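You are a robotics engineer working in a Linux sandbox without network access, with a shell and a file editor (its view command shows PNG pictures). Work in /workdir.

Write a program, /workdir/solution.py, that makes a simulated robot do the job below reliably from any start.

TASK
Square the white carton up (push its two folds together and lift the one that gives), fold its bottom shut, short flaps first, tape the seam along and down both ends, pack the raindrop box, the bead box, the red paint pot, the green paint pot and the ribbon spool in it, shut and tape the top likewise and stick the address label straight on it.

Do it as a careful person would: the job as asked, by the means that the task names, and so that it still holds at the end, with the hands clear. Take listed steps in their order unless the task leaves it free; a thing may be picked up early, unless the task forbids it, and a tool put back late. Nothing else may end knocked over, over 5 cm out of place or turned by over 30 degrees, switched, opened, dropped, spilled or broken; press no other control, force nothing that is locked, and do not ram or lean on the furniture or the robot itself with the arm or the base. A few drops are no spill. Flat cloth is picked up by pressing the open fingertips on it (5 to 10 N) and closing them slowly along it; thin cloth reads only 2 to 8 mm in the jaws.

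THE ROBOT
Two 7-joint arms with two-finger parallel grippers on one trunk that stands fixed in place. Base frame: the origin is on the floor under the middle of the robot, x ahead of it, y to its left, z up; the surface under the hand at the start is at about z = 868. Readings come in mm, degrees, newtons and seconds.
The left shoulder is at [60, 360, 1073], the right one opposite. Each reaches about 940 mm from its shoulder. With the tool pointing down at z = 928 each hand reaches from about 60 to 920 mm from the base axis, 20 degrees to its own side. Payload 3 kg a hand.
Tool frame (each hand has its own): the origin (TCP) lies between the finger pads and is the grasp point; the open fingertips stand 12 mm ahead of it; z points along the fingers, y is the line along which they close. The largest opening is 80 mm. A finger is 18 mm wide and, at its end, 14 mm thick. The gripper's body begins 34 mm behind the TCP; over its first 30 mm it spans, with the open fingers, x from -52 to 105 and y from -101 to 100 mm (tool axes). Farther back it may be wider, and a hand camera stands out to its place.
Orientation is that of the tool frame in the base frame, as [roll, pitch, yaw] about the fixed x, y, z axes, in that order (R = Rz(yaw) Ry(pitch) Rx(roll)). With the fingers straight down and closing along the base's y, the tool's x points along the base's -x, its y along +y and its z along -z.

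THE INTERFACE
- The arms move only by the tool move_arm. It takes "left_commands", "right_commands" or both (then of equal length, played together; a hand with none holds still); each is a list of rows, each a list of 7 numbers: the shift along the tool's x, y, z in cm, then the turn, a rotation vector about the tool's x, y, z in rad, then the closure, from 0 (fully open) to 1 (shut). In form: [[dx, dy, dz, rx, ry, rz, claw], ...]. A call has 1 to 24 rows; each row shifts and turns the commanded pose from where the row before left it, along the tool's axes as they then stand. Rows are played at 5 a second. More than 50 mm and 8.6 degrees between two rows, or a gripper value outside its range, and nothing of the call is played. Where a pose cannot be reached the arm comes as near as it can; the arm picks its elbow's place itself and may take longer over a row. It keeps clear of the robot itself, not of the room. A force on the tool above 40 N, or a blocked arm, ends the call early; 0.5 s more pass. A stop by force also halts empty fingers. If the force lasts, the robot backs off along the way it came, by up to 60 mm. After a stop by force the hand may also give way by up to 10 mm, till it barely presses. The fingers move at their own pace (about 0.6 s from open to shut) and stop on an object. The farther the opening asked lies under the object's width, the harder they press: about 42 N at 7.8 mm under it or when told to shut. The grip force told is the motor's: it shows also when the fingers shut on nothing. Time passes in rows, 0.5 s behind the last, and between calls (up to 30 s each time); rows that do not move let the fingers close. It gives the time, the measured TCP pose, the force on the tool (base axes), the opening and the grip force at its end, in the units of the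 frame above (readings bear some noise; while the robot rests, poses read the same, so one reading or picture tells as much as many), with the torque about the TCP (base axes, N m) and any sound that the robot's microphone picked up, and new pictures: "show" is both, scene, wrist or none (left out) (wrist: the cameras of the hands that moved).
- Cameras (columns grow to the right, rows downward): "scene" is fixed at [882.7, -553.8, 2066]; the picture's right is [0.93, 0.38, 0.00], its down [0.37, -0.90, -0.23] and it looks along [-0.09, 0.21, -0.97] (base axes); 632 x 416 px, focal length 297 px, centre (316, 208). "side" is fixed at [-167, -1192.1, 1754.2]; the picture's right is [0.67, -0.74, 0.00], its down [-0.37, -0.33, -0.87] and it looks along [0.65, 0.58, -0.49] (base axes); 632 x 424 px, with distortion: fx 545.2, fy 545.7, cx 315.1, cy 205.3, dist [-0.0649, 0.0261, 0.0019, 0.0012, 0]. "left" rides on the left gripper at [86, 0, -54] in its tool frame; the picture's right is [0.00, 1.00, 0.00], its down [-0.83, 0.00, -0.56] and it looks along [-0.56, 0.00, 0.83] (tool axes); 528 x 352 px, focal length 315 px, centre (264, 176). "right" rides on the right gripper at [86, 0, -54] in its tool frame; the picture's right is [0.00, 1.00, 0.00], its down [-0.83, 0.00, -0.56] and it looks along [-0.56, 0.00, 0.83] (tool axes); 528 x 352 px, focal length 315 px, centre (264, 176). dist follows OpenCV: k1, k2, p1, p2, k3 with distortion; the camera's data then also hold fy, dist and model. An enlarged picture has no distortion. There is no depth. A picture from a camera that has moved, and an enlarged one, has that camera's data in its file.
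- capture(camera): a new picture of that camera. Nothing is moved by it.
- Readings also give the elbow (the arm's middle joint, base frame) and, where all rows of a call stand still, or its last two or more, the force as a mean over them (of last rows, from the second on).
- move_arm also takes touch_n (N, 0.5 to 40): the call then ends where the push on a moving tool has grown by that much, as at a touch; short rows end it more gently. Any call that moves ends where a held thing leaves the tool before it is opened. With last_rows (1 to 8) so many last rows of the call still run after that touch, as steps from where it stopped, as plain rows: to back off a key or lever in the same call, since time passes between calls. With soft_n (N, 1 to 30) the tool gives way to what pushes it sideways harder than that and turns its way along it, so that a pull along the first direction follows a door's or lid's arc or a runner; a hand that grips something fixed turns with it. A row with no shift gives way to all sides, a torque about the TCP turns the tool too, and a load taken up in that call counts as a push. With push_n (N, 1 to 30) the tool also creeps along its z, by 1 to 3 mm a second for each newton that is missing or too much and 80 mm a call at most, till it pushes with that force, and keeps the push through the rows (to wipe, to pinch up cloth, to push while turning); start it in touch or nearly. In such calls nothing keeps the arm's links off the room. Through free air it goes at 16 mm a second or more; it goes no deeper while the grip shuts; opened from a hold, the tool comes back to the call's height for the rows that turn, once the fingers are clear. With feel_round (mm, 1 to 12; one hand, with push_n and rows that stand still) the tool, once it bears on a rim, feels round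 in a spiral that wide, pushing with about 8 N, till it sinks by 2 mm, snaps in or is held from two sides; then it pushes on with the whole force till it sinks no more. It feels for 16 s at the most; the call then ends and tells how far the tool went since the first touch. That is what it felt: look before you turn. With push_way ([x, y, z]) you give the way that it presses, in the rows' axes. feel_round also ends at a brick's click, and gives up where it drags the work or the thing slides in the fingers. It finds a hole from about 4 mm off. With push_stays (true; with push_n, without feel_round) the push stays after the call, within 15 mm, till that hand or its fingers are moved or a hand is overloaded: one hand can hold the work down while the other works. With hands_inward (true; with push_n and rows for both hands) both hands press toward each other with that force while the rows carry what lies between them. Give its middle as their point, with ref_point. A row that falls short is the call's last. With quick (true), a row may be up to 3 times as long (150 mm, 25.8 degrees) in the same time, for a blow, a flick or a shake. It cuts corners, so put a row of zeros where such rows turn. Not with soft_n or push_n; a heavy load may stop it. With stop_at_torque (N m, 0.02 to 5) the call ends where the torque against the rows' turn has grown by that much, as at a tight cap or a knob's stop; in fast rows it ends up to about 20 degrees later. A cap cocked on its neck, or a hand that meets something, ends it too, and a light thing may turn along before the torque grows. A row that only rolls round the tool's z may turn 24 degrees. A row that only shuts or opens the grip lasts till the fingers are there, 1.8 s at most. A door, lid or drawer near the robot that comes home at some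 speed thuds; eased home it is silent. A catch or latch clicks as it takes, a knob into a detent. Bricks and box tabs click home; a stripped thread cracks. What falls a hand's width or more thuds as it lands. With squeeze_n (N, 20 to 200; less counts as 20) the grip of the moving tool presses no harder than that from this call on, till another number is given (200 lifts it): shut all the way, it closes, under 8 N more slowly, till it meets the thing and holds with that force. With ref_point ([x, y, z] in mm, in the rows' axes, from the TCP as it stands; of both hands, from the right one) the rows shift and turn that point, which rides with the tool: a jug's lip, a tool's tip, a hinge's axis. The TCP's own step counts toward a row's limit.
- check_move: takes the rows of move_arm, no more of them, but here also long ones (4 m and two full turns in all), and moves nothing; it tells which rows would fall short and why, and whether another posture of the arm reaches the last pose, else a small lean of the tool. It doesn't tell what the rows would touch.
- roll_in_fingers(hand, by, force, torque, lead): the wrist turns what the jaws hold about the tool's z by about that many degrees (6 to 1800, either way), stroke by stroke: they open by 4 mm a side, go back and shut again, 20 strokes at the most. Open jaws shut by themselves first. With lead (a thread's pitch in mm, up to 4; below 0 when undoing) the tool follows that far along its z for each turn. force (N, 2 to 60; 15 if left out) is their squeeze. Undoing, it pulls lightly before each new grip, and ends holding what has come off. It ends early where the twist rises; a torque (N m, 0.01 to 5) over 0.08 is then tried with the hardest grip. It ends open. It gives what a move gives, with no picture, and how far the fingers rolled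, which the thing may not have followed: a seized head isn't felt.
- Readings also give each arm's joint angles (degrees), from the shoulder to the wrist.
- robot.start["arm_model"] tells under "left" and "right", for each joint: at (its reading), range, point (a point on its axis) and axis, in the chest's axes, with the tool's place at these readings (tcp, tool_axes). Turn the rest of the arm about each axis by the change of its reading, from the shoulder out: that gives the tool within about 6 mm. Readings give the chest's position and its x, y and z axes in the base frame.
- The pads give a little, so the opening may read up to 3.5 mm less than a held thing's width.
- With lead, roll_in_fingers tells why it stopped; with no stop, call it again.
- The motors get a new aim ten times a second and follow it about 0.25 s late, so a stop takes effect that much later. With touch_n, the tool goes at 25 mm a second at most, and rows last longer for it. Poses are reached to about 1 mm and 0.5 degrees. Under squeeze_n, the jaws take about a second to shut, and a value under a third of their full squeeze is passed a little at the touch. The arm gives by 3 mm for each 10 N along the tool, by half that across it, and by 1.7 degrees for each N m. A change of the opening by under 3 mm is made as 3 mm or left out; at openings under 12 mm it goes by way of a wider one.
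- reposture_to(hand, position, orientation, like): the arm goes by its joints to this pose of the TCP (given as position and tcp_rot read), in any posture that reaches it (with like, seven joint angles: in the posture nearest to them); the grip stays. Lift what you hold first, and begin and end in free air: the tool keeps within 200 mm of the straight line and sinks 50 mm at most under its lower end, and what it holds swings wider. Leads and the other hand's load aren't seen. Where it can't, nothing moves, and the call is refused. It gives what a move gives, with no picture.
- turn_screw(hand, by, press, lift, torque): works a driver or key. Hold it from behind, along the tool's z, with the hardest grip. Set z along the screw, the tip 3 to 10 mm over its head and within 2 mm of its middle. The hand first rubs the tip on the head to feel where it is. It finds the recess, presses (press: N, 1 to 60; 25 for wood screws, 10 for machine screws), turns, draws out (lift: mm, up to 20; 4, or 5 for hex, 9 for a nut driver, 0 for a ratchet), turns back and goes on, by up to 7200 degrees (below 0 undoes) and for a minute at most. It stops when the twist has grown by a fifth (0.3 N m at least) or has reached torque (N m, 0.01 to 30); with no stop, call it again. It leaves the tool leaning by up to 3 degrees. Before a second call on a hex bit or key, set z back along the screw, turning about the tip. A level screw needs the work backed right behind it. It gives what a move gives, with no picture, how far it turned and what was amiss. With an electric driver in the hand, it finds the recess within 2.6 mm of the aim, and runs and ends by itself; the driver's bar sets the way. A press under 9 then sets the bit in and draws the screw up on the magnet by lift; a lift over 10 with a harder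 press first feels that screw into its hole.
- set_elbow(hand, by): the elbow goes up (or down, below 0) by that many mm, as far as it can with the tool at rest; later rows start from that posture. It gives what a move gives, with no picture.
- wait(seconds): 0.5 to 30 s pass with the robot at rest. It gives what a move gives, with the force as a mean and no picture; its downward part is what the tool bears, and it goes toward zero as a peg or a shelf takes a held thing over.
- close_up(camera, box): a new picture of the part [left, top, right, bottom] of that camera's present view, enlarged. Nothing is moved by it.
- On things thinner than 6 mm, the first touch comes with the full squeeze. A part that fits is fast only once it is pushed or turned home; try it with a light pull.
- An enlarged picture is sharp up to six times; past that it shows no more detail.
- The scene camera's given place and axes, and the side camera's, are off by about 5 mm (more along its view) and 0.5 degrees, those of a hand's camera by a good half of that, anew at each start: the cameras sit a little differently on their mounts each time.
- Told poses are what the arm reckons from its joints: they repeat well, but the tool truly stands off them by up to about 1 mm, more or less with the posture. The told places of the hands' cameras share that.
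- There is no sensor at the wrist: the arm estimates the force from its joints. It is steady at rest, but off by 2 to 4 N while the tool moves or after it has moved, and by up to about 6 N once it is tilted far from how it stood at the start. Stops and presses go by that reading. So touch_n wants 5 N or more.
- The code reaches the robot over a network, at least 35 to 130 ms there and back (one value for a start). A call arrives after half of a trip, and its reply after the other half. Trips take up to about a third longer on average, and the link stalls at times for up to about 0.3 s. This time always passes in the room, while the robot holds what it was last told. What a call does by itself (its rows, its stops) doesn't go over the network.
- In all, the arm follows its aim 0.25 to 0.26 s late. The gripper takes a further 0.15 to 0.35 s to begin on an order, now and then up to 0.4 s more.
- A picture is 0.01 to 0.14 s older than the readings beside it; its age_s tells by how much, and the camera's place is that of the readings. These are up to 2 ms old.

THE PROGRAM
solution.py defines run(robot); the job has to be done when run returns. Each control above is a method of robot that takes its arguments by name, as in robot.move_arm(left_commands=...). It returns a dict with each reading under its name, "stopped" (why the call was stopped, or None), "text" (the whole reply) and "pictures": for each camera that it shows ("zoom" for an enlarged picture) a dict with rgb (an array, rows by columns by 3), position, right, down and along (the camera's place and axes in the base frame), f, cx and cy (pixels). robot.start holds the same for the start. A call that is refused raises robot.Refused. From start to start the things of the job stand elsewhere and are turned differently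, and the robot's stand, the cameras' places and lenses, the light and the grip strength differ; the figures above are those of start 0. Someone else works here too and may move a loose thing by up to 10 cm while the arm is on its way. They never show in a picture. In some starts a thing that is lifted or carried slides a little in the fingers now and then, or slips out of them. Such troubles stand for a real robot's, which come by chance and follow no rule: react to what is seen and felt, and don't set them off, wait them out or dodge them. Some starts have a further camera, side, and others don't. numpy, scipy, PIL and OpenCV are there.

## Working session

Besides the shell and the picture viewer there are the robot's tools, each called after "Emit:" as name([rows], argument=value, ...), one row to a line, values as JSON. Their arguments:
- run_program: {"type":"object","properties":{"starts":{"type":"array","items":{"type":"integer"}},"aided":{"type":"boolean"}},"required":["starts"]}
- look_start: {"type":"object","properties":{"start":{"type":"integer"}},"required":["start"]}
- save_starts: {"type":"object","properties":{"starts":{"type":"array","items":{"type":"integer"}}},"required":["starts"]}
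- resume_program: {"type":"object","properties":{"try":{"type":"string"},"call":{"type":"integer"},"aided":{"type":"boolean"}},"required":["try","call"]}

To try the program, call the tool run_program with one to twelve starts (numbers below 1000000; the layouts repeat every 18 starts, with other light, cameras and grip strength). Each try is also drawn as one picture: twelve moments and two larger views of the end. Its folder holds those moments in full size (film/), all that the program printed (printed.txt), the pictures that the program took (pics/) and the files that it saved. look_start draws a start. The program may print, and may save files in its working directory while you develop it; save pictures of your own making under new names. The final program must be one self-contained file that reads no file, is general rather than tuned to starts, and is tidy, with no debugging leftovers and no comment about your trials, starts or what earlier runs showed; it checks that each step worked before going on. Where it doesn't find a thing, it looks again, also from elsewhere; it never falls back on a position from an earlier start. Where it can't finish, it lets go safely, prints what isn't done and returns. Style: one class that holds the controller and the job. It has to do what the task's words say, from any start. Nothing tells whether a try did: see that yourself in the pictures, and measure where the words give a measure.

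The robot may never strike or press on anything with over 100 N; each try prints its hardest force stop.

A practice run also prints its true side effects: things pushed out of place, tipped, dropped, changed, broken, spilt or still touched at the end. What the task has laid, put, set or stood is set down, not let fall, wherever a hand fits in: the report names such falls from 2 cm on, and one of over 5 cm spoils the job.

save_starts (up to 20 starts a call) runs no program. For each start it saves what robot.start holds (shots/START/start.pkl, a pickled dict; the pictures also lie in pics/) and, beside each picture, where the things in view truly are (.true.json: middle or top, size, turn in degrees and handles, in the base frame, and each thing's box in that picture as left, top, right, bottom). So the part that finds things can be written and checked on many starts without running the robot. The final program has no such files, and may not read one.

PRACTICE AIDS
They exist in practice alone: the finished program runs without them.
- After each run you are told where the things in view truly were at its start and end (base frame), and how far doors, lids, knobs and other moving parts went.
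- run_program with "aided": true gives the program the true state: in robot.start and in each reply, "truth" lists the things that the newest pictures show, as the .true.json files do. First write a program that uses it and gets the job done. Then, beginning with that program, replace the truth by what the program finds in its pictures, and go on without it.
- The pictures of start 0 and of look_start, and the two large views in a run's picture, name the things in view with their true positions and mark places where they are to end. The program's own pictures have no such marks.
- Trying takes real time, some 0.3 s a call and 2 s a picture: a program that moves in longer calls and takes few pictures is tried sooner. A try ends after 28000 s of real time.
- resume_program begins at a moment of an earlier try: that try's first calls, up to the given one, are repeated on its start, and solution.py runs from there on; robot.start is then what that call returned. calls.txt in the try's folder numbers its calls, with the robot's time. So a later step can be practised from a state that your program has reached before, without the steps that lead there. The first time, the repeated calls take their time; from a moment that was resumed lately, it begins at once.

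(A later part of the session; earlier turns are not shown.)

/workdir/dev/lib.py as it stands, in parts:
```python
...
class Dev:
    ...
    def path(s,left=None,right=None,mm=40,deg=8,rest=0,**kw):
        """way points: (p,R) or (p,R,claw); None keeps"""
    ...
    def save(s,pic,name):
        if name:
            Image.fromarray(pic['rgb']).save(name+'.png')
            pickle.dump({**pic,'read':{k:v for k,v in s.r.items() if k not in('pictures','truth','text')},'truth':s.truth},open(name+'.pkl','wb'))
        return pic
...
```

Emit:
run_program(starts=[5004,5005,5006,5007,5008,5009,5010,5011,5012,5013])

```text
start 5004: the program ran to its end; ended at 1442 s after 938 calls; force stops 0; side effects: none; picture: runs/109_start5004/film.png
truly, at the start (base frame, mm): white carton middle [710.0, -180.0, 870.0], turned -90.0 degrees; raindrop box middle [727.0, -8.0, 884.0], turned -114.0 degrees; white carton inside top [670.0, -180.0, 971.0], turned -90.0 degrees; bead box middle [681.0, 227.0, 885.0], turned -100.0 degrees; red paint pot middle [606.0, 247.0, 890.0], turned -168.0 degrees; green paint pot middle [767.0, 183.0, 890.0], turned 91.0 degrees; ribbon spool middle [631.0, -23.0, 881.0], turned -124.0 degrees; address label middle [858.0, 50.0, 943.0], turned -90.0 degrees; white carton back bottom flap middle [614.0, -380.0, 881.0], turned to 0.0 degrees (shut 90.0, open 0.0); white carton back wall middle [710.0, -380.0, 881.0], turned to 178.0 degrees (shut 90.0, open 0.0); white carton front bottom flap middle [614.0, -180.0, 870.0], turned to 0.0 degrees (shut 90.0, open 0.0); white carton left bottom flap middle [618.0, -165.0, 877.0], turned to 0.0 degrees (shut 90.0, open 0.0); white carton left wall middle [710.0, -165.0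, 877.0], turned to 2.0 degrees (shut 90.0, open 0.0); white carton back top flap middle [806.0, -380.0, 881.0], turned to 0.0 degrees (shut 90.0, open 0.0); white carton left top flap middle [802.0, -165.0, 877.0], turned to 0.0 degrees (shut 90.0, open 0.0); white carton front top flap middle [806.0, -180.0, 870.0], turned to 0.0 degrees (shut 90.0, open 0.0)
truly, at the end (base frame, mm): white carton middle [619.0, -47.0, 915.0], turned 8.0 degrees; bead box middle [625.0, -74.0, 893.0], turned 98.0 degrees; red paint pot middle [658.0, -131.0, 898.0], turned -154.0 degrees; green paint pot middle [607.0, -139.0, 898.0], turned -126.0 degrees; address label middle [625.0, -96.0, 963.0], turned -82.0 degrees
truly, parts that move: white carton back bottom flap turns from 90 (shut) to 0 (open) degrees: 0 at the start, -24.2 to 90.2 on the way, 90 at the end; white carton back wall turns from 90 (shut) to 0 (open) degrees: 178 at the start, 74.4 to 178 on the way, 90 at the end; white carton front bottom flap turns from 90 (shut) to 0 (open) degrees: 0 at the start, -23.7 to 90.2 on the way, 90 at the end; white carton left bottom flap turns from 90 (shut) to 0 (open) degrees: 0 at the start, 0 to 107.4 on the way, 89.8 at the end; white carton left wall turns from 90 (shut) to 0 (open) degrees: 2 at the start, 2 to 105.6 on the way, 90 at the end; white carton back top flap turns from 90 (shut) to 0 (open) degrees: 0 at the start, -17.2 to 90.2 on the way, 89.7 at the end; white carton left top flap turns from 90 (shut) to 0 (open) degrees: 0 at the start, 0 to 103.2 on the way, 89.8 at the end; white carton front top flap turns from 90 (shut) to 0 (open) degrees: 0 at the start, -16.9 to 90.2 on the way, 90 at the end
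The carton is packed, taped and labelled.

start 5005: the program ran to its end; ended at 1430 s after 861 calls; force stops 0; side effects: none; picture: runs/109_start5005/film.png
truly, at the start (base frame, mm): white carton middle [610.0, -237.0, 870.0], turned -89.0 degrees; raindrop box middle [635.0, 225.0, 884.0], turned -89.0 degrees; white carton inside top [571.0, -238.0, 971.0], turned -89.0 degrees; bead box middle [565.0, 88.0, 885.0], turned 86.0 degrees; red paint pot middle [813.0, -142.0, 890.0], turned -177.0 degrees; green paint pot middle [663.0, 37.0, 890.0], turned 67.0 degrees; ribbon spool middle [628.0, -52.0, 881.0], turned -79.0 degrees; address label middle [765.0, 21.0, 943.0], turned -98.0 degrees; white carton back bottom flap middle [518.0, -439.0, 881.0], turned to 0.0 degrees (shut 90.0, open 0.0); white carton back wall middle [615.0, -437.0, 881.0], turned to 178.0 degrees (shut 90.0, open 0.0); white carton back top flap middle [711.0, -435.0, 881.0], turned to 0.0 degrees (shut 90.0, open 0.0); white carton front bottom flap middle [514.0, -239.0, 870.0], turned to 0.0 degrees (shut 90.0, open 0.0); white carton left bottom flap middle [518.0, -224.0, 877.0], turned to 0.0 degrees (shut 90.0, open 0.0); white carton left wall middle [610.0, -222.0, 877.0], turned to 2.0 degrees (shut 90.0, open 0.0); red tape gun middle [606.0, -624.0, 897.0], turned 13.0 degrees; white carton front top flap middle [707.0, -235.0, 870.0], turned to 0.0 degrees (shut 90.0, open 0.0)
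truly, at the end (base frame, mm): white carton middle [544.0, -95.0, 915.0], turned 12.0 degrees; raindrop box middle [579.0, -247.0, 891.0], turned -168.0 degrees; white carton inside top [564.0, -195.0, 876.0], turned 12.0 degrees; bead box middle [553.0, -122.0, 893.0], turned -78.0 degrees; red paint pot middle [591.0, -178.0, 898.0], turned -79.0 degrees; green paint pot middle [541.0, -188.0, 898.0], turned 43.0 degrees; ribbon spool middle [577.0, -232.0, 920.0], turned -118.0 degrees; address label middle [556.0, -145.0, 963.0], turned -78.0 degrees; white carton left top flap middle [502.0, -206.0, 957.0], turned to 89.8 degrees (shut 90.0, open 0.0); white carton back top flap middle [581.0, -244.0, 961.0], turned to 89.7 degrees (shut 90.0, open 0.0); white carton left wall middle [453.0, -218.0, 915.0], turned to 88.2 degrees (shut 90.0, open 0.0); white carton back wall middle [591.0, -293.0, 915.0], turned to 91.8 degrees (shut 90.0, open 0.0); open cardboard box middle [717.0, 528.0, 988.0], turned -87.0 degrees; red tape gun middle [609.0, -622.0, 897.0], turned 13.0 degrees
truly, parts that move: white carton back bottom flap turns from 90 (shut) to 0 (open) degrees: 0 at the start, -24.5 to 90.2 on the way, 90 at the end; white carton back wall turns from 90 (shut) to 0 (open) degrees: 178 at the start, 75.5 to 178 on the way, 91.8 at the end; white carton back top flap turns from 90 (shut) to 0 (open) degrees: 0 at the start, -17.6 to 90.2 on the way, 89.7 at the end; white carton front bottom flap turns from 90 (shut) to 0 (open) degrees: 0 at the start, -22.6 to 90.2 on the way, 90 at the end; white carton left bottom flap turns from 90 (shut) to 0 (open) degrees: 0 at the start, 0 to 107.2 on the way, 89.8 at the end; white carton left wall turns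 from 90 (shut) to 0 (open) degrees: 2 at the start, 2 to 104.5 on the way, 88.2 at the end; white carton front top flap turns from 90 (shut) to 0 (open) degrees: 0 at the start, -17.3 to 90.2 on the way, 90 at the end; white carton left top flap turns from 90 (shut) to 0 (open) degrees: 0 at the start, 0 to 103.2 on the way, 89.8 at the end
The carton is packed, taped and labelled.

start 5006: the program ran to its end; ended at 1426 s after 900 calls; force stops 1, the hardest at 42 N; side effects: none; picture: runs/109_start5006/film.png
truly, at the start (base frame, mm): white carton middle [663.0, -235.0, 870.0], turned -99.0 degrees; raindrop box middle [642.0, -40.0, 884.0], turned 88.0 degrees; white carton inside top [624.0, -229.0, 971.0], turned -99.0 degrees; bead box middle [606.0, 193.0, 885.0], turned 162.0 degrees; red paint pot middle [527.0, -31.0, 890.0], turned -79.0 degrees; green paint pot middle [500.0, 74.0, 890.0], turned 126.0 degrees; ribbon spool middle [609.0, 54.0, 881.0], turned 167.0 degrees; address label middle [763.0, 29.0, 943.0], turned -57.0 degrees; label feeder middle [782.0, 42.0, 905.0], turned -57.0 degrees; white carton back bottom flap middle [536.0, -417.0, 881.0], turned to 0.0 degrees (shut 90.0, open 0.0); white carton right bottom flap middle [537.0, -432.0, 873.0], turned to -0.0 degrees (shut 90.0, open 0.0); white carton left bottom flap middle [574.0, -205.0, 877.0], turned to 0.0 degrees (shut 90.0, open 0.0); white carton front bottom flap middle [568.0, -219.0, 870.0], turned to 0.0 degrees (shut 90.0, open 0.0); white carton back wall middle [631.0, -432.0, 881.0], turned to 178.0 degrees (shut 90.0, open 0.0); white carton right wall middle [628.0, -447.0, 873.0], turned to 2.0 degrees (shut 90.0, open 0.0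); white carton left wall middle [666.0, -220.0, 877.0], turned to 2.0 degrees (shut 90.0, open 0.0)
truly, at the end (base frame, mm): white carton middle [521.0, -157.0, 915.0], turned 12.0 degrees; raindrop box middle [556.0, -305.0, 891.0], turned 12.0 degrees; white carton inside top [542.0, -256.0, 876.0], turned 12.0 degrees; bead box middle [528.0, -181.0, 893.0], turned -78.0 degrees; red paint pot middle [568.0, -235.0, 898.0], turned -21.0 degrees; green paint pot middle [516.0, -247.0, 898.0], turned -77.0 degrees; ribbon spool middle [552.0, -290.0, 920.0], turned 69.0 degrees; address label middle [526.0, -205.0, 963.0], turned -78.0 degrees; white carton left top flap middle [478.0, -270.0, 957.0], turned to 89.8 degrees (shut 90.0, open 0.0); white carton back top flap middle [555.0, -306.0, 961.0], turned to 89.7 degrees (shut 90.0, open 0.0); white carton left wall middle [429.0, -281.0, 915.0], turned to 89.4 degrees (shut 90.0, open 0.0); white carton back wall middle [565.0, -355.0, 915.0], turned to 90.6 degrees (shut 90.0, open 0.0); white carton front top flap middle [531.0, -206.0, 961.0], turned to 90.0 degrees (shut 90.0, open 0.0); white carton left bottom flap middle [478.0, -270.0, 873.0], turned to 89.8 degrees (shut 90.0, open 0.0); white carton right top flap middle [608.0, -243.0, 957.0], turned to 89.8 degrees (shut 90.0, open 0.0); open cardboard box middle [717.0, 528.0, 988.0], turned -87.0 degrees
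truly, parts that move: white carton back bottom flap turns from 90 (shut) to 0 (open) degrees: 0 at the start, -23.8 to 90.2 on the way, 90 at the end; white carton right bottom flap turns from 90 (shut) to 0 (open) degrees: -0 at the start, -0.6 to 107.2 on the way, 89.8 at the end; white carton left bottom flap turns from 90 (shut) to 0 (open) degrees: 0 at the start, 0 to 106.9 on the way, 89.8 at the end; white carton front bottom flap turns from 90 (shut) to 0 (open) degrees: 0 at the start, -22.6 to 90.2 on the way, 90 at the end; white carton back wall turns from 90 (shut) to 0 (open) degrees: 178 at the start, 74.8 to 178 on the way, 90.6 at the end; white carton right wall turns from 90 (shut) to 0 (open) degrees: 2 at the start, 2 to 105.2 on the way, 89.4 at the end; white carton left wall turns from 90 (shut) to 0 (open) degrees: 2 at the start, 2 to 105.2 on the way, 89.4 at the end; third bench drawer slides from 0 (shut) to 360 (open) mm: 0 at the start, 0 to 0 on the way, 0 at the end
Setback: a flap is jammed
The carton is packed, taped and labelled.

start 5007: the program ran to its end; ended at 1460 s after 890 calls; force stops 0; side effects: none; picture: runs/109_start5007/film.png
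truly, at the start (base frame, mm): white carton middle [610.0, -245.0, 870.0], turned -93.0 degrees; raindrop box middle [646.0, -61.0, 884.0], turned -24.0 degrees; white carton inside top [571.0, -243.0, 971.0], turned -93.0 degrees; bead box middle [727.0, 41.0, 885.0], turned -145.0 degrees; red paint pot middle [523.0, -15.0, 890.0], turned -58.0 degrees; green paint pot middle [520.0, 229.0, 890.0], turned -169.0 degrees; ribbon spool middle [517.0, 145.0, 881.0], turned -143.0 degrees; address label middle [816.0, -88.0, 943.0], turned -86.0 degrees; white carton left bottom flap middle [519.0, -225.0, 877.0], turned to 0.0 degrees (shut 90.0, open 0.0); white carton left wall middle [611.0, -230.0, 877.0], turned to 2.0 degrees (shut 90.0, open 0.0); white carton front bottom flap middle [514.0, -240.0, 870.0], turned to 0.0 degrees (shut 90.0, open 0.0); white carton back bottom flap middle [504.0, -440.0, 881.0], turned to 0.0 degrees (shut 90.0, open 0.0); white carton back wall middle [600.0, -445.0, 881.0], turned to 178.0 degrees (shut 90.0, open 0.0); white carton left top flap middle [703.0, -235.0, 877.0], turned to 0.0 degrees (shut 90.0, open 0.0); white carton right wall middle [599.0, -460.0, 873.0], turned to 2.0 degrees (shut 90.0, open 0.0); white carton front top flap middle [707.0, -250.0, 870.0], turned to 0.0 degrees (shut 90.0, open 0.0)
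truly, at the end (base frame, mm): white carton middle [500.0, -179.0, 915.0], turned 13.0 degrees; raindrop box middle [537.0, -333.0, 891.0], turned 13.0 degrees; white carton inside top [522.0, -278.0, 876.0], turned 13.0 degrees; red paint pot middle [547.0, -260.0, 898.0], turned 79.0 degrees; ribbon spool middle [533.0, -316.0, 920.0], turned 140.0 degrees; address label middle [511.0, -230.0, 963.0], turned -77.0 degrees; white carton left top flap middle [459.0, -291.0, 957.0], turned to 89.8 degrees (shut 90.0, open 0.0); white carton back top flap middle [537.0, -328.0, 961.0], turned to 89.7 degrees (shut 90.0, open 0.0); white carton left wall middle [410.0, -304.0, 915.0], turned to 88.7 degrees (shut 90.0, open 0.0); white carton back wall middle [548.0, -377.0, 915.0], turned to 91.3 degrees (shut 90.0, open 0.0); white carton front top flap middle [511.0, -229.0, 961.0], turned to 90.0 degrees (shut 90.0, open 0.0); white carton right top flap middle [589.0, -265.0, 957.0], turned to 89.8 degrees (shut 90.0, open 0.0); white carton left bottom flap middle [459.0, -291.0, 873.0], turned to 89.8 degrees (shut 90.0, open 0.0); white carton back bottom flap middle [537.0, -328.0, 870.0], turned to 90.0 degrees (shut 90.0, open 0.0); open cardboard box middle [717.0, 528.0, 988.0], turned -87.0 degrees; red tape gun middle [608.0, -645.0, 897.0], turned 11.0 degrees
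truly, parts that move: white carton left bottom flap turns from 90 (shut) to 0 (open) degrees: 0 at the start, 0 to 107.4 on the way, 89.8 at the end; white carton left wall turns from 90 (shut) to 0 (open) degrees: 2 at the start, 2 to 105 on the way, 88.7 at the end; white carton front bottom flap turns from 90 (shut) to 0 (open) degrees: 0 at the start, -24.1 to 90.2 on the way, 90 at the end; white carton back bottom flap turns from 90 (shut) to 0 (open) degrees: 0 at the start, -24.3 to 90.2 on the way, 90 at the end; white carton back wall turns from 90 (shut) to 0 (open) degrees: 178 at the start, 75 to 178 on the way, 91.3 at the end; white carton left top flap turns from 90 (shut) to 0 (open) degrees: 0 at the start, 0 to 103.2 on the way, 89.8 at the end; white carton right wall turns from 90 (shut) to 0 (open) degrees: 2 at the start, 2 to 105 on the way, 88.7 at the end; white carton front top flap turns from 90 (shut) to 0 (open) degrees: 0 at the start, -17.5 to 90.2 on the way, 90 at the end
The carton is packed, taped and labelled.

start 5008: the program ran to its end; ended at 1630 s after 1042 calls; force stops 0; side effects: none; picture: runs/109_start5008/film.png
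truly, at the start (base frame, mm): raindrop box middle [488.0, 1.0, 884.0], turned 112.0 degrees; white carton inside top [506.0, -233.0, 971.0], turned -70.0 degrees; bead box middle [730.0, 78.0, 885.0], turned -44.0 degrees; red paint pot middle [597.0, -11.0, 890.0], turned 131.0 degrees; green paint pot middle [773.0, -175.0, 890.0], turned -84.0 degrees; ribbon spool middle [619.0, 100.0, 881.0], turned -98.0 degrees; address label middle [754.0, -50.0, 943.0], turned -90.0 degrees; white carton left bottom flap middle [452.0, -238.0, 877.0], turned to 0.0 degrees (shut 90.0, open 0.0); white carton front bottom flap middle [453.0, -253.0, 870.0], turned to 0.0 degrees (shut 90.0, open 0.0); white carton back bottom flap middle [523.0, -440.0, 881.0], turned to 0.0 degrees (shut 90.0, open 0.0); open cardboard box middle [717.0, 478.0, 988.0], turned -87.0 degrees; white carton right bottom flap middle [532.0, -453.0, 873.0], turned to -0.0 degrees (shut 90.0, open 0.0); white carton left wall middle [538.0, -205.0, 877.0], turned to 2.0 degrees (shut 90.0, open 0.0); white carton back wall middle [613.0, -407.0, 881.0], turned to 178.0 degrees (shut 90.0, open 0.0); white carton left top flap middle [625.0, -173.0, 877.0], turned to 0.0 degrees (shut 90.0, open 0.0); white carton front top flap middle [634.0, -186.0, 870.0], turned to 0.0 degrees (shut 90.0, open 0.0)
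truly, at the end (base frame, mm): white carton middle [521.0, -153.0, 915.0], turned 13.0 degrees; raindrop box middle [557.0, -307.0, 891.0], turned -167.0 degrees; white carton inside top [543.0, -252.0, 876.0], turned 13.0 degrees; bead box middle [526.0, -181.0, 893.0], turned 103.0 degrees; red paint pot middle [566.0, -236.0, 898.0], turned -122.0 degrees; green paint pot middle [520.0, -250.0, 898.0], turned -7.0 degrees; ribbon spool middle [551.0, -294.0, 920.0], turned -175.0 degrees; address label middle [533.0, -205.0, 963.0], turned -78.0 degrees; white carton left top flap middle [479.0, -267.0, 957.0], turned to 89.8 degrees (shut 90.0, open 0.0); white carton back top flap middle [555.0, -302.0, 961.0], turned to 89.7 degrees (shut 90.0, open 0.0); white carton left wall middle [430.0, -278.0, 915.0], turned to 89.8 degrees (shut 90.0, open 0.0); white carton back wall middle [566.0, -351.0, 915.0], turned to 90.2 degrees (shut 90.0, open 0.0); white carton front top flap middle [532.0, -202.0, 961.0], turned to 90.0 degrees (shut 90.0, open 0.0); open cardboard box middle [717.0, 478.0, 988.0], turned -87.0 degrees; white carton left bottom flap middle [479.0, -267.0, 873.0], turned to 89.8 degrees (shut 90.0, open 0.0); white carton right top flap middle [608.0, -237.0, 957.0], turned to 89.8 degrees (shut 90.0, open 0.0)
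truly, parts that move: white carton left bottom flap turns from 90 (shut) to 0 (open) degrees: 0 at the start, 0 to 107.8 on the way, 89.8 at the end; white carton front bottom flap turns from 90 (shut) to 0 (open) degrees: 0 at the start, -23 to 90.2 on the way, 90 at the end; white carton back bottom flap turns from 90 (shut) to 0 (open) degrees: 0 at the start, -23.3 to 90.2 on the way, 90 at the end; white carton right bottom flap turns from 90 (shut) to 0 (open) degrees: -0 at the start, -1.1 to 106.5 on the way, 89.8 at the end; white carton left wall turns from 90 (shut) to 0 (open) degrees: 2 at the start, 2 to 103.5 on the way, 89.8 at the end; white carton back wall turns from 90 (shut) to 0 (open) degrees: 178 at the start, 76.5 to 178 on the way, 90.2 at the end; white carton left top flap turns from 90 (shut) to 0 (open) degrees: 0 at the start, 0 to 103.2 on the way, 89.8 at the end; white carton front top flap turns from 90 (shut) to 0 (open) degrees: 0 at the start, -17.2 to 90.2 on the way, 90 at the end
Setback: the green paint pot slipped out
The carton is packed, taped and labelled.

start 5009: the program ran to its end; ended at 1391 s after 899 calls; force stops 0; side effects: none; picture: runs/109_start5009/film.png
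truly, at the start (base frame, mm): raindrop box middle [563.0, -57.0, 884.0], turned 42.0 degrees; white carton inside top [518.0, -240.0, 971.0], turned -89.0 degrees; bead box middle [551.0, 173.0, 885.0], turned 36.0 degrees; red paint pot middle [422.0, -64.0, 890.0], turned -17.0 degrees; green paint pot middle [499.0, 43.0, 890.0], turned 160.0 degrees; ribbon spool middle [631.0, 45.0, 881.0], turned 176.0 degrees; address label middle [730.0, 11.0, 943.0], turned -106.0 degrees; white carton left bottom flap middle [465.0, -226.0, 877.0], turned to 0.0 degrees (shut 90.0, open 0.0); white carton left wall middle [557.0, -223.0, 877.0], turned to 2.0 degrees (shut 90.0, open 0.0); white carton front bottom flap middle [461.0, -241.0, 870.0], turned to 0.0 degrees (shut 90.0, open 0.0); open cardboard box middle [667.0, 528.0, 988.0], turned -87.0 degrees; white carton back bottom flap middle [466.0, -441.0, 881.0], turned to 0.0 degrees (shut 90.0, open 0.0); white carton back wall middle [562.0, -438.0, 881.0], turned to 178.0 degrees (shut 90.0, open 0.0); white carton left top flap middle [649.0, -221.0, 877.0], turned to 0.0 degrees (shut 90.0, open 0.0); white carton front top flap middle [654.0, -236.0, 870.0], turned to 0.0 degrees (shut 90.0, open 0.0); white carton right bottom flap middle [470.0, -456.0, 873.0], turned to -0.0 degrees (shut 90.0, open 0.0)
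truly, at the end (base frame, mm): white carton middle [518.0, -102.0, 915.0], turned 14.0 degrees; raindrop box middle [558.0, -258.0, 891.0], turned 14.0 degrees; white carton inside top [543.0, -200.0, 876.0], turned 14.0 degrees; bead box middle [525.0, -129.0, 893.0], turned 104.0 degrees; red paint pot middle [566.0, -181.0, 898.0], turned 64.0 degrees; green paint pot middle [516.0, -195.0, 898.0], turned -47.0 degrees; ribbon spool middle [554.0, -238.0, 920.0], turned 100.0 degrees; address label middle [529.0, -154.0, 963.0], turned -75.0 degrees; open cardboard box middle [667.0, 528.0, 988.0], turned -87.0 degrees; white carton left top flap middle [479.0, -217.0, 957.0], turned to 89.8 degrees (shut 90.0, open 0.0); white carton back top flap middle [556.0, -250.0, 961.0], turned to 89.7 degrees (shut 90.0, open 0.0); white carton left wall middle [430.0, -229.0, 915.0], turned to 89.9 degrees (shut 90.0, open 0.0); white carton back wall middle [569.0, -299.0, 915.0], turned to 90.1 degrees (shut 90.0, open 0.0); red tape gun middle [569.0, -632.0, 897.0], turned 15.0 degrees
truly, parts that move: white carton left bottom flap turns from 90 (shut) to 0 (open) degrees: 0 at the start, 0 to 107.1 on the way, 89.8 at the end; white carton left wall turns from 90 (shut) to 0 (open) degrees: 2 at the start, 2 to 105 on the way, 89.9 at the end; white carton front bottom flap turns from 90 (shut) to 0 (open) degrees: 0 at the start, -23.9 to 90.2 on the way, 90 at the end; white carton back bottom flap turns from 90 (shut) to 0 (open) degrees: 0 at the start, -24.7 to 90.2 on the way, 90 at the end; white carton back wall turns from 90 (shut) to 0 (open) degrees: 178 at the start, 75 to 178 on the way, 90.1 at the end; white carton left top flap turns from 90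 (shut) to 0 (open) degrees: 0 at the start, 0 to 103.2 on the way, 89.8 at the end; white carton front top flap turns from 90 (shut) to 0 (open) degrees: 0 at the start, -17.2 to 90.2 on the way, 90 at the end; white carton right bottom flap turns from 90 (shut) to 0 (open) degrees: -0 at the start, -0.3 to 106.5 on the way, 89.8 at the end
The carton is packed, taped and labelled.

start 5010: the program ran to its end; ended at 1303 s after 850 calls; force stops 0; side effects: none; picture: runs/109_start5010/film.png
truly, at the start (base frame, mm): raindrop box middle [562.0, 49.0, 884.0], turned 16.0 degrees; white carton inside top [462.0, -167.0, 971.0], turned -83.0 degrees; bead box middle [624.0, 168.0, 885.0], turned 13.0 degrees; red paint pot middle [436.0, 92.0, 890.0], turned -82.0 degrees; green paint pot middle [586.0, 300.0, 890.0], turned -89.0 degrees; ribbon spool middle [449.0, 185.0, 881.0], turned 75.0 degrees; address label middle [749.0, 120.0, 943.0], turned -64.0 degrees; label feeder middle [770.0, 130.0, 905.0], turned -64.0 degrees; white carton back top flap middle [621.0, -349.0, 881.0], turned to 0.0 degrees (shut 90.0, open 0.0); white carton back wall middle [525.0, -360.0, 881.0], turned to 178.0 degrees (shut 90.0, open 0.0); white carton left top flap middle [591.0, -136.0, 877.0], turned to 0.0 degrees (shut 90.0, open 0.0); white carton front top flap middle [597.0, -150.0, 870.0], turned to 0.0 degrees (shut 90.0, open 0.0); white carton left wall middle [500.0, -147.0, 877.0], turned to 2.0 degrees (shut 90.0, open 0.0); white carton back bottom flap middle [430.0, -372.0, 881.0], turned to 0.0 degrees (shut 90.0, open 0.0); white carton right bottom flap middle [435.0, -386.0, 873.0], turned to -0.0 degrees (shut 90.0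, open 0.0); red tape gun middle [557.0, -543.0, 897.0], turned 8.0 degrees
truly, at the end (base frame, mm): white carton middle [506.0, -53.0, 915.0], turned 18.0 degrees; raindrop box middle [555.0, -202.0, 891.0], turned 18.0 degrees; white carton inside top [537.0, -150.0, 876.0], turned 18.0 degrees; bead box middle [515.0, -80.0, 893.0], turned 108.0 degrees; red paint pot middle [559.0, -130.0, 898.0], turned -18.0 degrees; green paint pot middle [508.0, -145.0, 898.0], turned 65.0 degrees; ribbon spool middle [549.0, -187.0, 920.0], turned 3.0 degrees; address label middle [515.0, -104.0, 963.0], turned -71.0 degrees; red tape gun middle [565.0, -547.0, 897.0], turned 9.0 degrees; open cardboard box middle [667.0, 628.0, 988.0], turned -87.0 degrees; white carton left top flap middle [475.0, -170.0, 957.0], turned to 89.8 degrees (shut 90.0, open 0.0); white carton back top flap middle [555.0, -198.0, 961.0], turned to 89.7 degrees (shut 90.0, open 0.0); white carton left wall middle [427.0, -186.0, 915.0], turned to 89.4 degrees (shut 90.0, open 0.0); white carton back wall middle [571.0, -246.0, 915.0], turned to 90.6 degrees (shut 90.0, open 0.0)
truly, parts that move: white carton back top flap turns from 90 (shut) to 0 (open) degrees: 0 at the start, -17 to 90.2 on the way, 89.7 at the end; white carton back wall turns from 90 (shut) to 0 (open) degrees: 178 at the start, 75.4 to 178 on the way, 90.6 at the end; white carton left top flap turns from 90 (shut) to 0 (open) degrees: 0 at the start, 0 to 103.1 on the way, 89.8 at the end; white carton front top flap turns from 90 (shut) to 0 (open) degrees: 0 at the start, -17.1 to 90.2 on the way, 90 at the end; white carton left wall turns from 90 (shut) to 0 (open) degrees: 2 at the start, 2 to 104.6 on the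 way, 89.4 at the end; white carton back bottom flap turns from 90 (shut) to 0 (open) degrees: 0 at the start, -24.4 to 90.2 on the way, 90 at the end; white carton right bottom flap turns from 90 (shut) to 0 (open) degrees: -0 at the start, -0 to 106.9 on the way, 89.8 at the end; white carton left bottom flap turns from 90 (shut) to 0 (open) degrees: 0 at the start, -0.1 to 107.3 on the way, 89.8 at the end
The carton is packed, taped and labelled.

start 5011: the program ran to its end; ended at 1394 s after 875 calls; force stops 0; side effects: none; picture: runs/109_start5011/film.png
truly, at the start (base frame, mm): white carton middle [660.0, -130.0, 870.0], turned -90.0 degrees; raindrop box middle [650.0, 55.0, 884.0], turned -87.0 degrees; white carton inside top [620.0, -130.0, 971.0], turned -90.0 degrees; bead box middle [719.0, 172.0, 885.0], turned 91.0 degrees; red paint pot middle [608.0, 285.0, 890.0], turned 53.0 degrees; green paint pot middle [545.0, 125.0, 890.0], turned -90.0 degrees; ribbon spool middle [645.0, 167.0, 881.0], turned -178.0 degrees; address label middle [808.0, 100.0, 943.0], turned -90.0 degrees; white carton back bottom flap middle [564.0, -330.0, 881.0], turned to 0.0 degrees (shut 90.0, open 0.0); white carton right bottom flap middle [567.0, -345.0, 873.0], turned to -0.0 degrees (shut 90.0, open 0.0); white carton back wall middle [660.0, -330.0, 881.0], turned to 178.0 degrees (shut 90.0, open 0.0); white carton right wall middle [660.0, -345.0, 873.0], turned to 2.0 degrees (shut 90.0, open 0.0); white carton left bottom flap middle [568.0, -115.0, 877.0], turned to 0.0 degrees (shut 90.0, open 0.0); white carton front bottom flap middle [564.0, -130.0, 870.0], turned to 0.0 degrees (shut 90.0, open 0.0); white carton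 left wall middle [660.0, -115.0, 877.0], turned to 2.0 degrees (shut 90.0, open 0.0); white carton back top flap middle [756.0, -330.0, 881.0], turned to 0.0 degrees (shut 90.0, open 0.0)
truly, at the end (base frame, mm): white carton middle [596.0, -26.0, 915.0], turned 11.0 degrees; raindrop box middle [627.0, -182.0, 891.0], turned -170.0 degrees; white carton inside top [616.0, -126.0, 876.0], turned 11.0 degrees; bead box middle [603.0, -53.0, 893.0], turned -80.0 degrees; red paint pot middle [640.0, -109.0, 898.0], turned 108.0 degrees; green paint pot middle [588.0, -118.0, 898.0], turned 55.0 degrees; ribbon spool middle [624.0, -164.0, 920.0], turned 103.0 degrees; address label middle [606.0, -78.0, 963.0], turned -79.0 degrees
truly, parts that move: white carton back bottom flap turns from 90 (shut) to 0 (open) degrees: 0 at the start, -24 to 90.2 on the way, 90 at the end; white carton right bottom flap turns from 90 (shut) to 0 (open) degrees: -0 at the start, -0.4 to 106.6 on the way, 89.8 at the end; white carton back wall turns from 90 (shut) to 0 (open) degrees: 178 at the start, 75.9 to 178 on the way, 90.2 at the end; white carton right wall turns from 90 (shut) to 0 (open) degrees: 2 at the start, 2 to 104.1 on the way, 89.8 at the end; white carton left bottom flap turns from 90 (shut) to 0 (open) degrees: 0 at the start, 0 to 106.3 on the way, 89.8 at the end; white carton front bottom flap turns from 90 (shut) to 0 (open) degrees: 0 at the start, -22.5 to 90.2 on the way, 90 at the end; white carton left wall turns from 90 (shut) to 0 (open) degrees: 2 at the start, 2 to 104.1 on the way, 89.8 at the end; white carton back top flap turns from 90 (shut) to 0 (open) degrees: 0 at the start, -17.3 to 90.2 on the way, 89.7 at the end
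The carton is packed, taped and labelled.

start 5012: the program ran to its end; ended at 1382 s after 872 calls; force stops 0; side effects: none; picture: runs/109_start5012/film.png
truly, at the start (base frame, mm): white carton middle [560.0, -280.0, 870.0], turned -90.0 degrees; raindrop box middle [450.0, 10.0, 884.0], turned -150.0 degrees; white carton inside top [520.0, -280.0, 971.0], turned -90.0 degrees; bead box middle [606.0, -15.0, 885.0], turned -148.0 degrees; red paint pot middle [426.0, 121.0, 890.0], turned 10.0 degrees; green paint pot middle [607.0, 82.0, 890.0], turned 20.0 degrees; ribbon spool middle [508.0, 117.0, 881.0], turned 32.0 degrees; address label middle [708.0, -50.0, 943.0], turned -90.0 degrees; white carton left wall middle [560.0, -265.0, 877.0], turned to 2.0 degrees (shut 90.0, open 0.0); white carton left top flap middle [652.0, -265.0, 877.0], turned to 0.0 degrees (shut 90.0, open 0.0); white carton left bottom flap middle [468.0, -265.0, 877.0], turned to 0.0 degrees (shut 90.0, open 0.0); white carton front top flap middle [656.0, -280.0, 870.0], turned to 0.0 degrees (shut 90.0, open 0.0); white carton front bottom flap middle [464.0, -280.0, 870.0], turned to 0.0 degrees (shut 90.0, open 0.0); white carton back wall middle [560.0, -480.0, 881.0], turned to 178.0 degrees (shut 90.0, open 0.0); white carton right wall middle [560.0, -495.0, 873.0], turned to 2.0 degrees (shut 90.0, open 0.0); white carton back top flap middle [656.0, -480.0, 881.0], turned to 0.0 degrees (shut 90.0, open 0.0)
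truly, at the end (base frame, mm): white carton middle [501.0, -163.0, 915.0], turned 14.0 degrees; raindrop box middle [543.0, -316.0, 891.0], turned 15.0 degrees; white carton inside top [526.0, -262.0, 876.0], turned 14.0 degrees; bead box middle [510.0, -189.0, 893.0], turned -75.0 degrees; red paint pot middle [552.0, -242.0, 898.0], turned 69.0 degrees; green paint pot middle [500.0, -256.0, 898.0], turned 168.0 degrees; ribbon spool middle [539.0, -300.0, 920.0], turned -43.0 degrees; address label middle [515.0, -212.0, 963.0], turned -76.0 degrees; white carton left top flap middle [463.0, -278.0, 957.0], turned to 89.8 degrees (shut 90.0, open 0.0); white carton back top flap middle [540.0, -311.0, 961.0], turned to 89.7 degrees (shut 90.0, open 0.0); white carton left wall middle [414.0, -291.0, 915.0], turned to 89.3 degrees (shut 90.0, open 0.0); white carton back wall middle [553.0, -360.0, 915.0], turned to 90.7 degrees (shut 90.0, open 0.0); open cardboard box middle [667.0, 478.0, 988.0], turned -87.0 degrees; white carton front top flap middle [513.0, -212.0, 961.0], turned to 90.0 degrees (shut 90.0, open 0.0); white carton right top flap middle [591.0, -246.0, 957.0], turned to 89.8 degrees (shut 90.0, open 0.0); white carton left bottom flap middle [463.0, -278.0, 873.0], turned to 89.8 degrees (shut 90.0, open 0.0)
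truly, parts that move: white carton left wall turns from 90 (shut) to 0 (open) degrees: 2 at the start, 2 to 104.7 on the way, 89.3 at the end; white carton left top flap turns from 90 (shut) to 0 (open) degrees: 0 at the start, 0 to 103.2 on the way, 89.8 at the end; white carton left bottom flap turns from 90 (shut) to 0 (open) degrees: 0 at the start, 0 to 107.3 on the way, 89.8 at the end; white carton front top flap turns from 90 (shut) to 0 (open) degrees: 0 at the start, -17 to 90.2 on the way, 90 at the end; white carton front bottom flap turns from 90 (shut) to 0 (open) degrees: 0 at the start, -24 to 90.2 on the way, 90 at the end; white carton back wall turns from 90 (shut) to 0 (open) degrees: 178 at the start, 75.3 to 178 on the way, 90.7 at the end; white carton right wall turns from 90 (shut) to 0 (open) degrees: 2 at the start, 2 to 104.7 on the way, 89.3 at the end; white carton back top flap turns from 90 (shut) to 0 (open) degrees: 0 at the start, -17.3 to 90.2 on the way, 89.7 at the end
The carton is packed, taped and labelled.

start 5013: the program ran to its end; ended at 1444 s after 893 calls; force stops 1, the hardest at 40 N; side effects: none; picture: runs/109_start5013/film.png
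truly, at the start (base frame, mm): white carton middle [725.0, -197.0, 870.0], turned -104.0 degrees; raindrop box middle [730.0, 9.0, 884.0], turned 17.0 degrees; white carton inside top [687.0, -187.0, 971.0], turned -104.0 degrees; bead box middle [701.0, 164.0, 885.0], turned -5.0 degrees; red paint pot middle [647.0, 241.0, 890.0], turned 9.0 degrees; green paint pot middle [520.0, 59.0, 890.0], turned 46.0 degrees; ribbon spool middle [606.0, 117.0, 881.0], turned -147.0 degrees; address label middle [871.0, -29.0, 943.0], turned -88.0 degrees; white carton back bottom flap middle [582.0, -366.0, 881.0], turned to 0.0 degrees (shut 90.0, open 0.0); white carton right bottom flap middle [582.0, -382.0, 873.0], turned to -0.0 degrees (shut 90.0, open 0.0); white carton front bottom flap middle [632.0, -173.0, 870.0], turned to 0.0 degrees (shut 90.0, open 0.0); white carton left bottom flap middle [640.0, -159.0, 877.0], turned to 0.0 degrees (shut 90.0, open 0.0); white carton back wall middle [676.0, -390.0, 881.0], turned to 178.0 degrees (shut 90.0, open 0.0); white carton right wall middle [672.0, -405.0, 873.0], turned to 2.0 degrees (shut 90.0, open 0.0); white carton left wall middle [729.0, -182.0, 877.0], turned to 2.0 degrees (shut 90.0, open 0.0); white carton back top flap middle [769.0, -414.0, 881.0], turned to 0.0 degrees (shut 90.0, open 0.0)
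truly, at the end (base frame, mm): white carton middle [575.0, -104.0, 915.0], turned 10.0 degrees; raindrop box middle [605.0, -261.0, 891.0], turned 9.0 degrees; white carton inside top [592.0, -204.0, 876.0], turned 10.0 degrees; bead box middle [584.0, -129.0, 893.0], turned 100.0 degrees; red paint pot middle [620.0, -185.0, 898.0], turned 64.0 degrees; green paint pot middle [568.0, -194.0, 898.0], turned -90.0 degrees; ribbon spool middle [603.0, -241.0, 920.0], turned 113.0 degrees; address label middle [578.0, -156.0, 963.0], turned -80.0 degrees; white carton left top flap middle [530.0, -214.0, 957.0], turned to 89.8 degrees (shut 90.0, open 0.0); white carton left wall middle [480.0, -224.0, 915.0], turned to 88.2 degrees (shut 90.0, open 0.0); white carton back top flap middle [607.0, -254.0, 961.0], turned to 89.6 degrees (shut 90.0, open 0.0); white carton back wall middle [616.0, -304.0, 915.0], turned to 91.8 degrees (shut 90.0, open 0.0)
truly, parts that move: white carton back bottom flap turns from 90 (shut) to 0 (open) degrees: 0 at the start, -22.4 to 90.3 on the way, 90 at the end; white carton right bottom flap turns from 90 (shut) to 0 (open) degrees: -0 at the start, -1.3 to 106.7 on the way, 89.8 at the end; white carton front bottom flap turns from 90 (shut) to 0 (open) degrees: 0 at the start, -21.2 to 90.2 on the way, 90 at the end; white carton left bottom flap turns from 90 (shut) to 0 (open) degrees: 0 at the start, -0.3 to 107.6 on the way, 89.8 at the end; white carton back wall turns from 90 (shut) to 0 (open) degrees: 178 at the start, 77 to 178 on the way, 91.8 at the end; white carton right wall turns from 90 (shut) to 0 (open) degrees: 2 at the start, 2 to 102.9 on the way, 88.2 at the end; white carton left wall turns from 90 (shut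) to 0 (open) degrees: 2 at the start, 2 to 102.9 on the way, 88.2 at the end; white carton back top flap turns from 90 (shut) to 0 (open) degrees: 0 at the start, -17.7 to 90.2 on the way, 89.6 at the end
The carton is packed, taped and labelled.
```

```bash
cd /workdir; cp solution.py dev/bak/solution_109.py; cp dev/{head,job,job2,see}.py dev/bak/; ls runs/109_start5006; ls runs/109_start5006/film; ls runs/109_start5006/pics | wc -l; ls runs/109_start5006/pics | tail -12; head -5 runs/109_start5006/calls.txt; grep -n -i "stop" runs/109_start5006/calls.txt runs/109_start5013/calls.txt | cut -c1-300 | head -20; cat dev/sheet.py
```

```text
calls.txt
film
film.png
pics
printed.txt
solution.py
00_0s.png
01_53s.png
02_93s.png
03_155s.png
04_242s.png
05_333s.png
06_512s.png
07_671s.png
08_828s.png
09_1021s.png
10_1195s.png
11_1426s.png
172
902_left.json
902_left.png
903_right.json
903_right.png
907_left.json
907_left.png
913_left.json
913_left.png
961_left.json
961_left.png
962_right.json
962_right.png
1 3.3 s move_arm
2 7.3 s move_arm
3 7.3 s capture
4 7.5 s capture
5 9.1 s move_arm
import sys,glob
from PIL import Image, ImageDraw
run=sorted(glob.glob('/workdir/runs/*'))[-1] if sys.argv[1]=='-' else glob.glob(f'/workdir/runs/{sys.argv[1]}*')[0]
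cols=int(sys.argv[2]); names=[]
for a in sys.argv[3:]: names+=sorted(glob.glob(f'{run}/{a}.png'))
w,h=(632,421) if cols<=3 else (474,316)
W=Image.new('RGB',(w*cols,h*((len(names)+cols-1)//cols)))
for i,n in enumerate(names):
    im=Image.open(n).convert('RGB'); 
    if im.size[0]>w: im=im.resize((w,int(im.size[1]*w/im.size[0])),Image.LANCZOS)
    ImageDraw.Draw(im).text((4,4),n.split('/')[-1],fill=(255,255,0)); W.paste(im,(w*(i%cols),h*(i//cols)))
if names: W.save('/workdir/pics/s.png'); print(run,W.size)
```

View /workdir/runs/109_start5007/film.png

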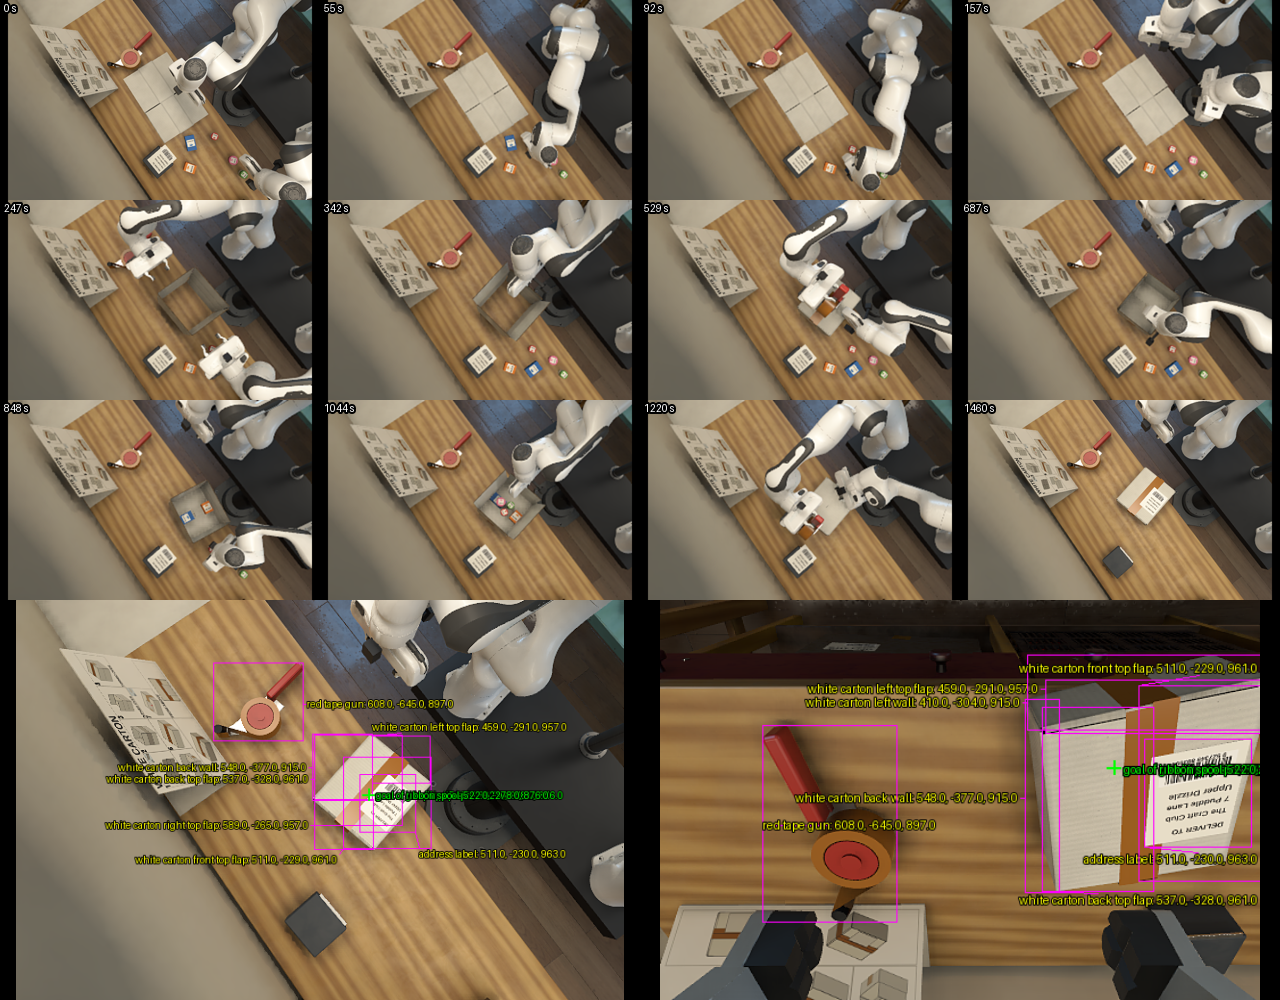

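```bash
cd /workdir; cat dev/v13.py | head -40; cat runs/109_start5006/pics/962_right.json | head -c 600; echo; for r in runs/109_start500[46]; do ls $r/pics/*.png | xargs -n1 basename | tr '\n' ' ' | sed 's/.png//g'; echo; done; python3 -c "
from PIL import Image
print(Image.open('runs/109_start5006/film/11_1426s.png').size)"
```

```text
# near wall, rectified, from the right hand's view at the first look of the top-folding stage (bottom tape's far tail) 
import sys,glob,pickle,numpy as np,cv2
from PIL import Image,ImageDraw
exec(open('head.py').read().split('class Stuck')[0])
tiles=[]
for r in [x for a in sys.argv[1:] for x in sorted(glob.glob(f'/workdir/runs/{a}*'))]:
    fs=sorted(glob.glob(r+'/v*_carton.pkl')); D=[pickle.load(open(f,'rb')) for f in fs]
    D=[d for d in D if d['state']['top']<100 and abs(d['state']['carton'][1])<30 and len(d['args'][0])==4]
    if not D: continue
    d=D[-1]; c,yaw=d['state']['carton']; v=d['views'][1]; s=v['shot']
    view=SimpleNamespace(eye=vec(*s['position'])+v['tool']@d['state']['mount']['right'],axes=np.array([s['right'],s['down'],s['along']]),focus=s['f'],centre=vec(s['cx'],s['cy'])-.5)
    grid=np.array([[c+turn(Z,yaw)@vec(-HALF_LONG,y,z) for y in np.arange(60,-60,-.6)] for z in np.arange(100,-10,-.6)])
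    im=Image.fromarray(sample(view,s['rgb'],grid)); dr=ImageDraw.Draw(im)
    for z in(0,25,50,75): dr.line([(0,(100-z)/.6),(25,(100-z)/.6)],fill=(255,0,0))
    dr.text((30,2),r.split('/')[-1],fill=(255,255,0)); tiles.append(im)
w,h=tiles[0].size; n=7; W=Image.new('RGB',(w*n,h*((len(tiles)+n-1)//n)))
for i,t in enumerate(tiles): W.paste(t,(w*(i%n),h*(i//n)))
W.save('/workdir/pics/s.png')
{"position": [325.3, -508.9, 1299.4], "right": [-0.7639, 0.6453, 0.0057], "down": [0.4173, 0.4872, 0.7672], "along": [0.4922, 0.5885, -0.6413], "f": 315.2, "cx": 264.0, "cy": 176.0, "age_s": 0.085}
000_left 000_right 000_scene 000_side 004_left 005_right 007_left 008_right 010_left 011_right 015_left 017_left 020_left 022_left 028_right 052_left 055_left 060_right 085_left 089_left 1000_left 1001_right 111_left 114_left 115_right 144_left 145_right 150_left 151_right 211_left 212_right 242_left 243_right 314_left 315_right 318_right 338_right 341_right 347_right 350_right 352_right 354_right 369_right 436_left 437_right 440_right 481_left 483_left 485_left 487_left 489_left 492_left 493_right 522_left 523_right 528_left 549_left 568_left 571_left 575_left 595_left 615_left 618_left 622_left 641_left 645_left 664_left 668_left 687_left 692_left 693_right 719_left 720_right 793_left 794_right 797_right 817_right 820_right 825_right 828_right 830_right 832_right 847_right 913_left 914_right 917_right 941_left 942_right 945_left 952_left 
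000_left 000_right 000_scene 000_side 004_left 005_right 007_left 008_right 010_left 011_right 015_left 017_left 020_left 022_left 027_right 051_left 054_left 059_right 083_left 087_left 088_right 119_left 120_right 125_left 126_right 186_left 187_right 218_left 219_right 296_left 297_right 300_right 319_right 322_right 328_right 331_right 333_right 335_right 348_right 417_left 418_right 421_right 461_left 463_left 465_left 467_left 469_left 472_left 473_right 499_left 500_right 504_left 523_left 526_left 546_left 550_left 569_left 574_left 592_left 595_left 615_left 620_left 621_right 649_left 650_right 702_left 703_right 754_left 755_right 758_right 777_right 780_right 785_right 788_right 790_right 792_right 805_right 874_left 875_right 878_right 902_left 903_right 907_left 913_left 961_left 962_right 
(640, 400)
```

```bash
cd /workdir/dev; cat > chk.py <<'EOF'
# unaided runs: per start: bottom taped (near end), before top folding (bottom's far tail, now near), end (near), end from the scene camera (far end)
import sys,glob,re,os,json,numpy as np,cv2
from PIL import Image,ImageDraw
tiles=[]
runs=[x for a in sys.argv[1:] for x in sorted(glob.glob(f'/workdir/runs/{a}*'))]
for r in runs:
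    P=sorted((int(os.path.basename(f).split('_')[0]),os.path.basename(f)[:-4].split('_')[1],f) for f in glob.glob(r+'/pics/*.png'))
    pairs=[i for i in range(1,len(P)) if P[i][1]=='right' and P[i-1][1]=='left' and P[i][0]==P[i-1][0]+1]
    after=[k for k,i in enumerate(pairs) if i>6 and all(P[j][1]=='right' for j in range(i-6,i-1))]
    pick=[pairs[after[0]]] if after else []
    # the pair that follows the packing: first pair after the longest series of left pictures behind the first taping
    best=None
    for k in range(after[0]+2 if after else 1,len(pairs)):
        n=pairs[k]-pairs[k-1]
        if best is None or n>best[0]: best=(n,k)
    pick+=[pairs[min(best[1]+1,len(pairs)-1)],pairs[-1]]
    for i in pick:
        im=Image.open(P[i][2]).convert('RGB').crop((150,0,400,250)).resize((190,190),Image.LANCZOS)
        ImageDraw.Draw(im).text((2,2),r[-4:]+' '+str(P[i][0]),fill=(255,255,0)); tiles.append(im)
    f=sorted(glob.glob(r+'/film/*.png'))[-1]; im=Image.open(f).convert('RGB'); a=np.asarray(im).astype(float)
    tiles.append(im.crop((300,90,500,290)).resize((190,190),Image.LANCZOS))
n=8; W=Image.new('RGB',(190*n,190*((len(tiles)+n-1)//n)))
for i,t in enumerate(tiles): W.paste(t,(190*(i%n),190*(i//n)))
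W.save('/workdir/pics/s.png')
EOF
python3 chk.py 109
```

```text
(no output)
```

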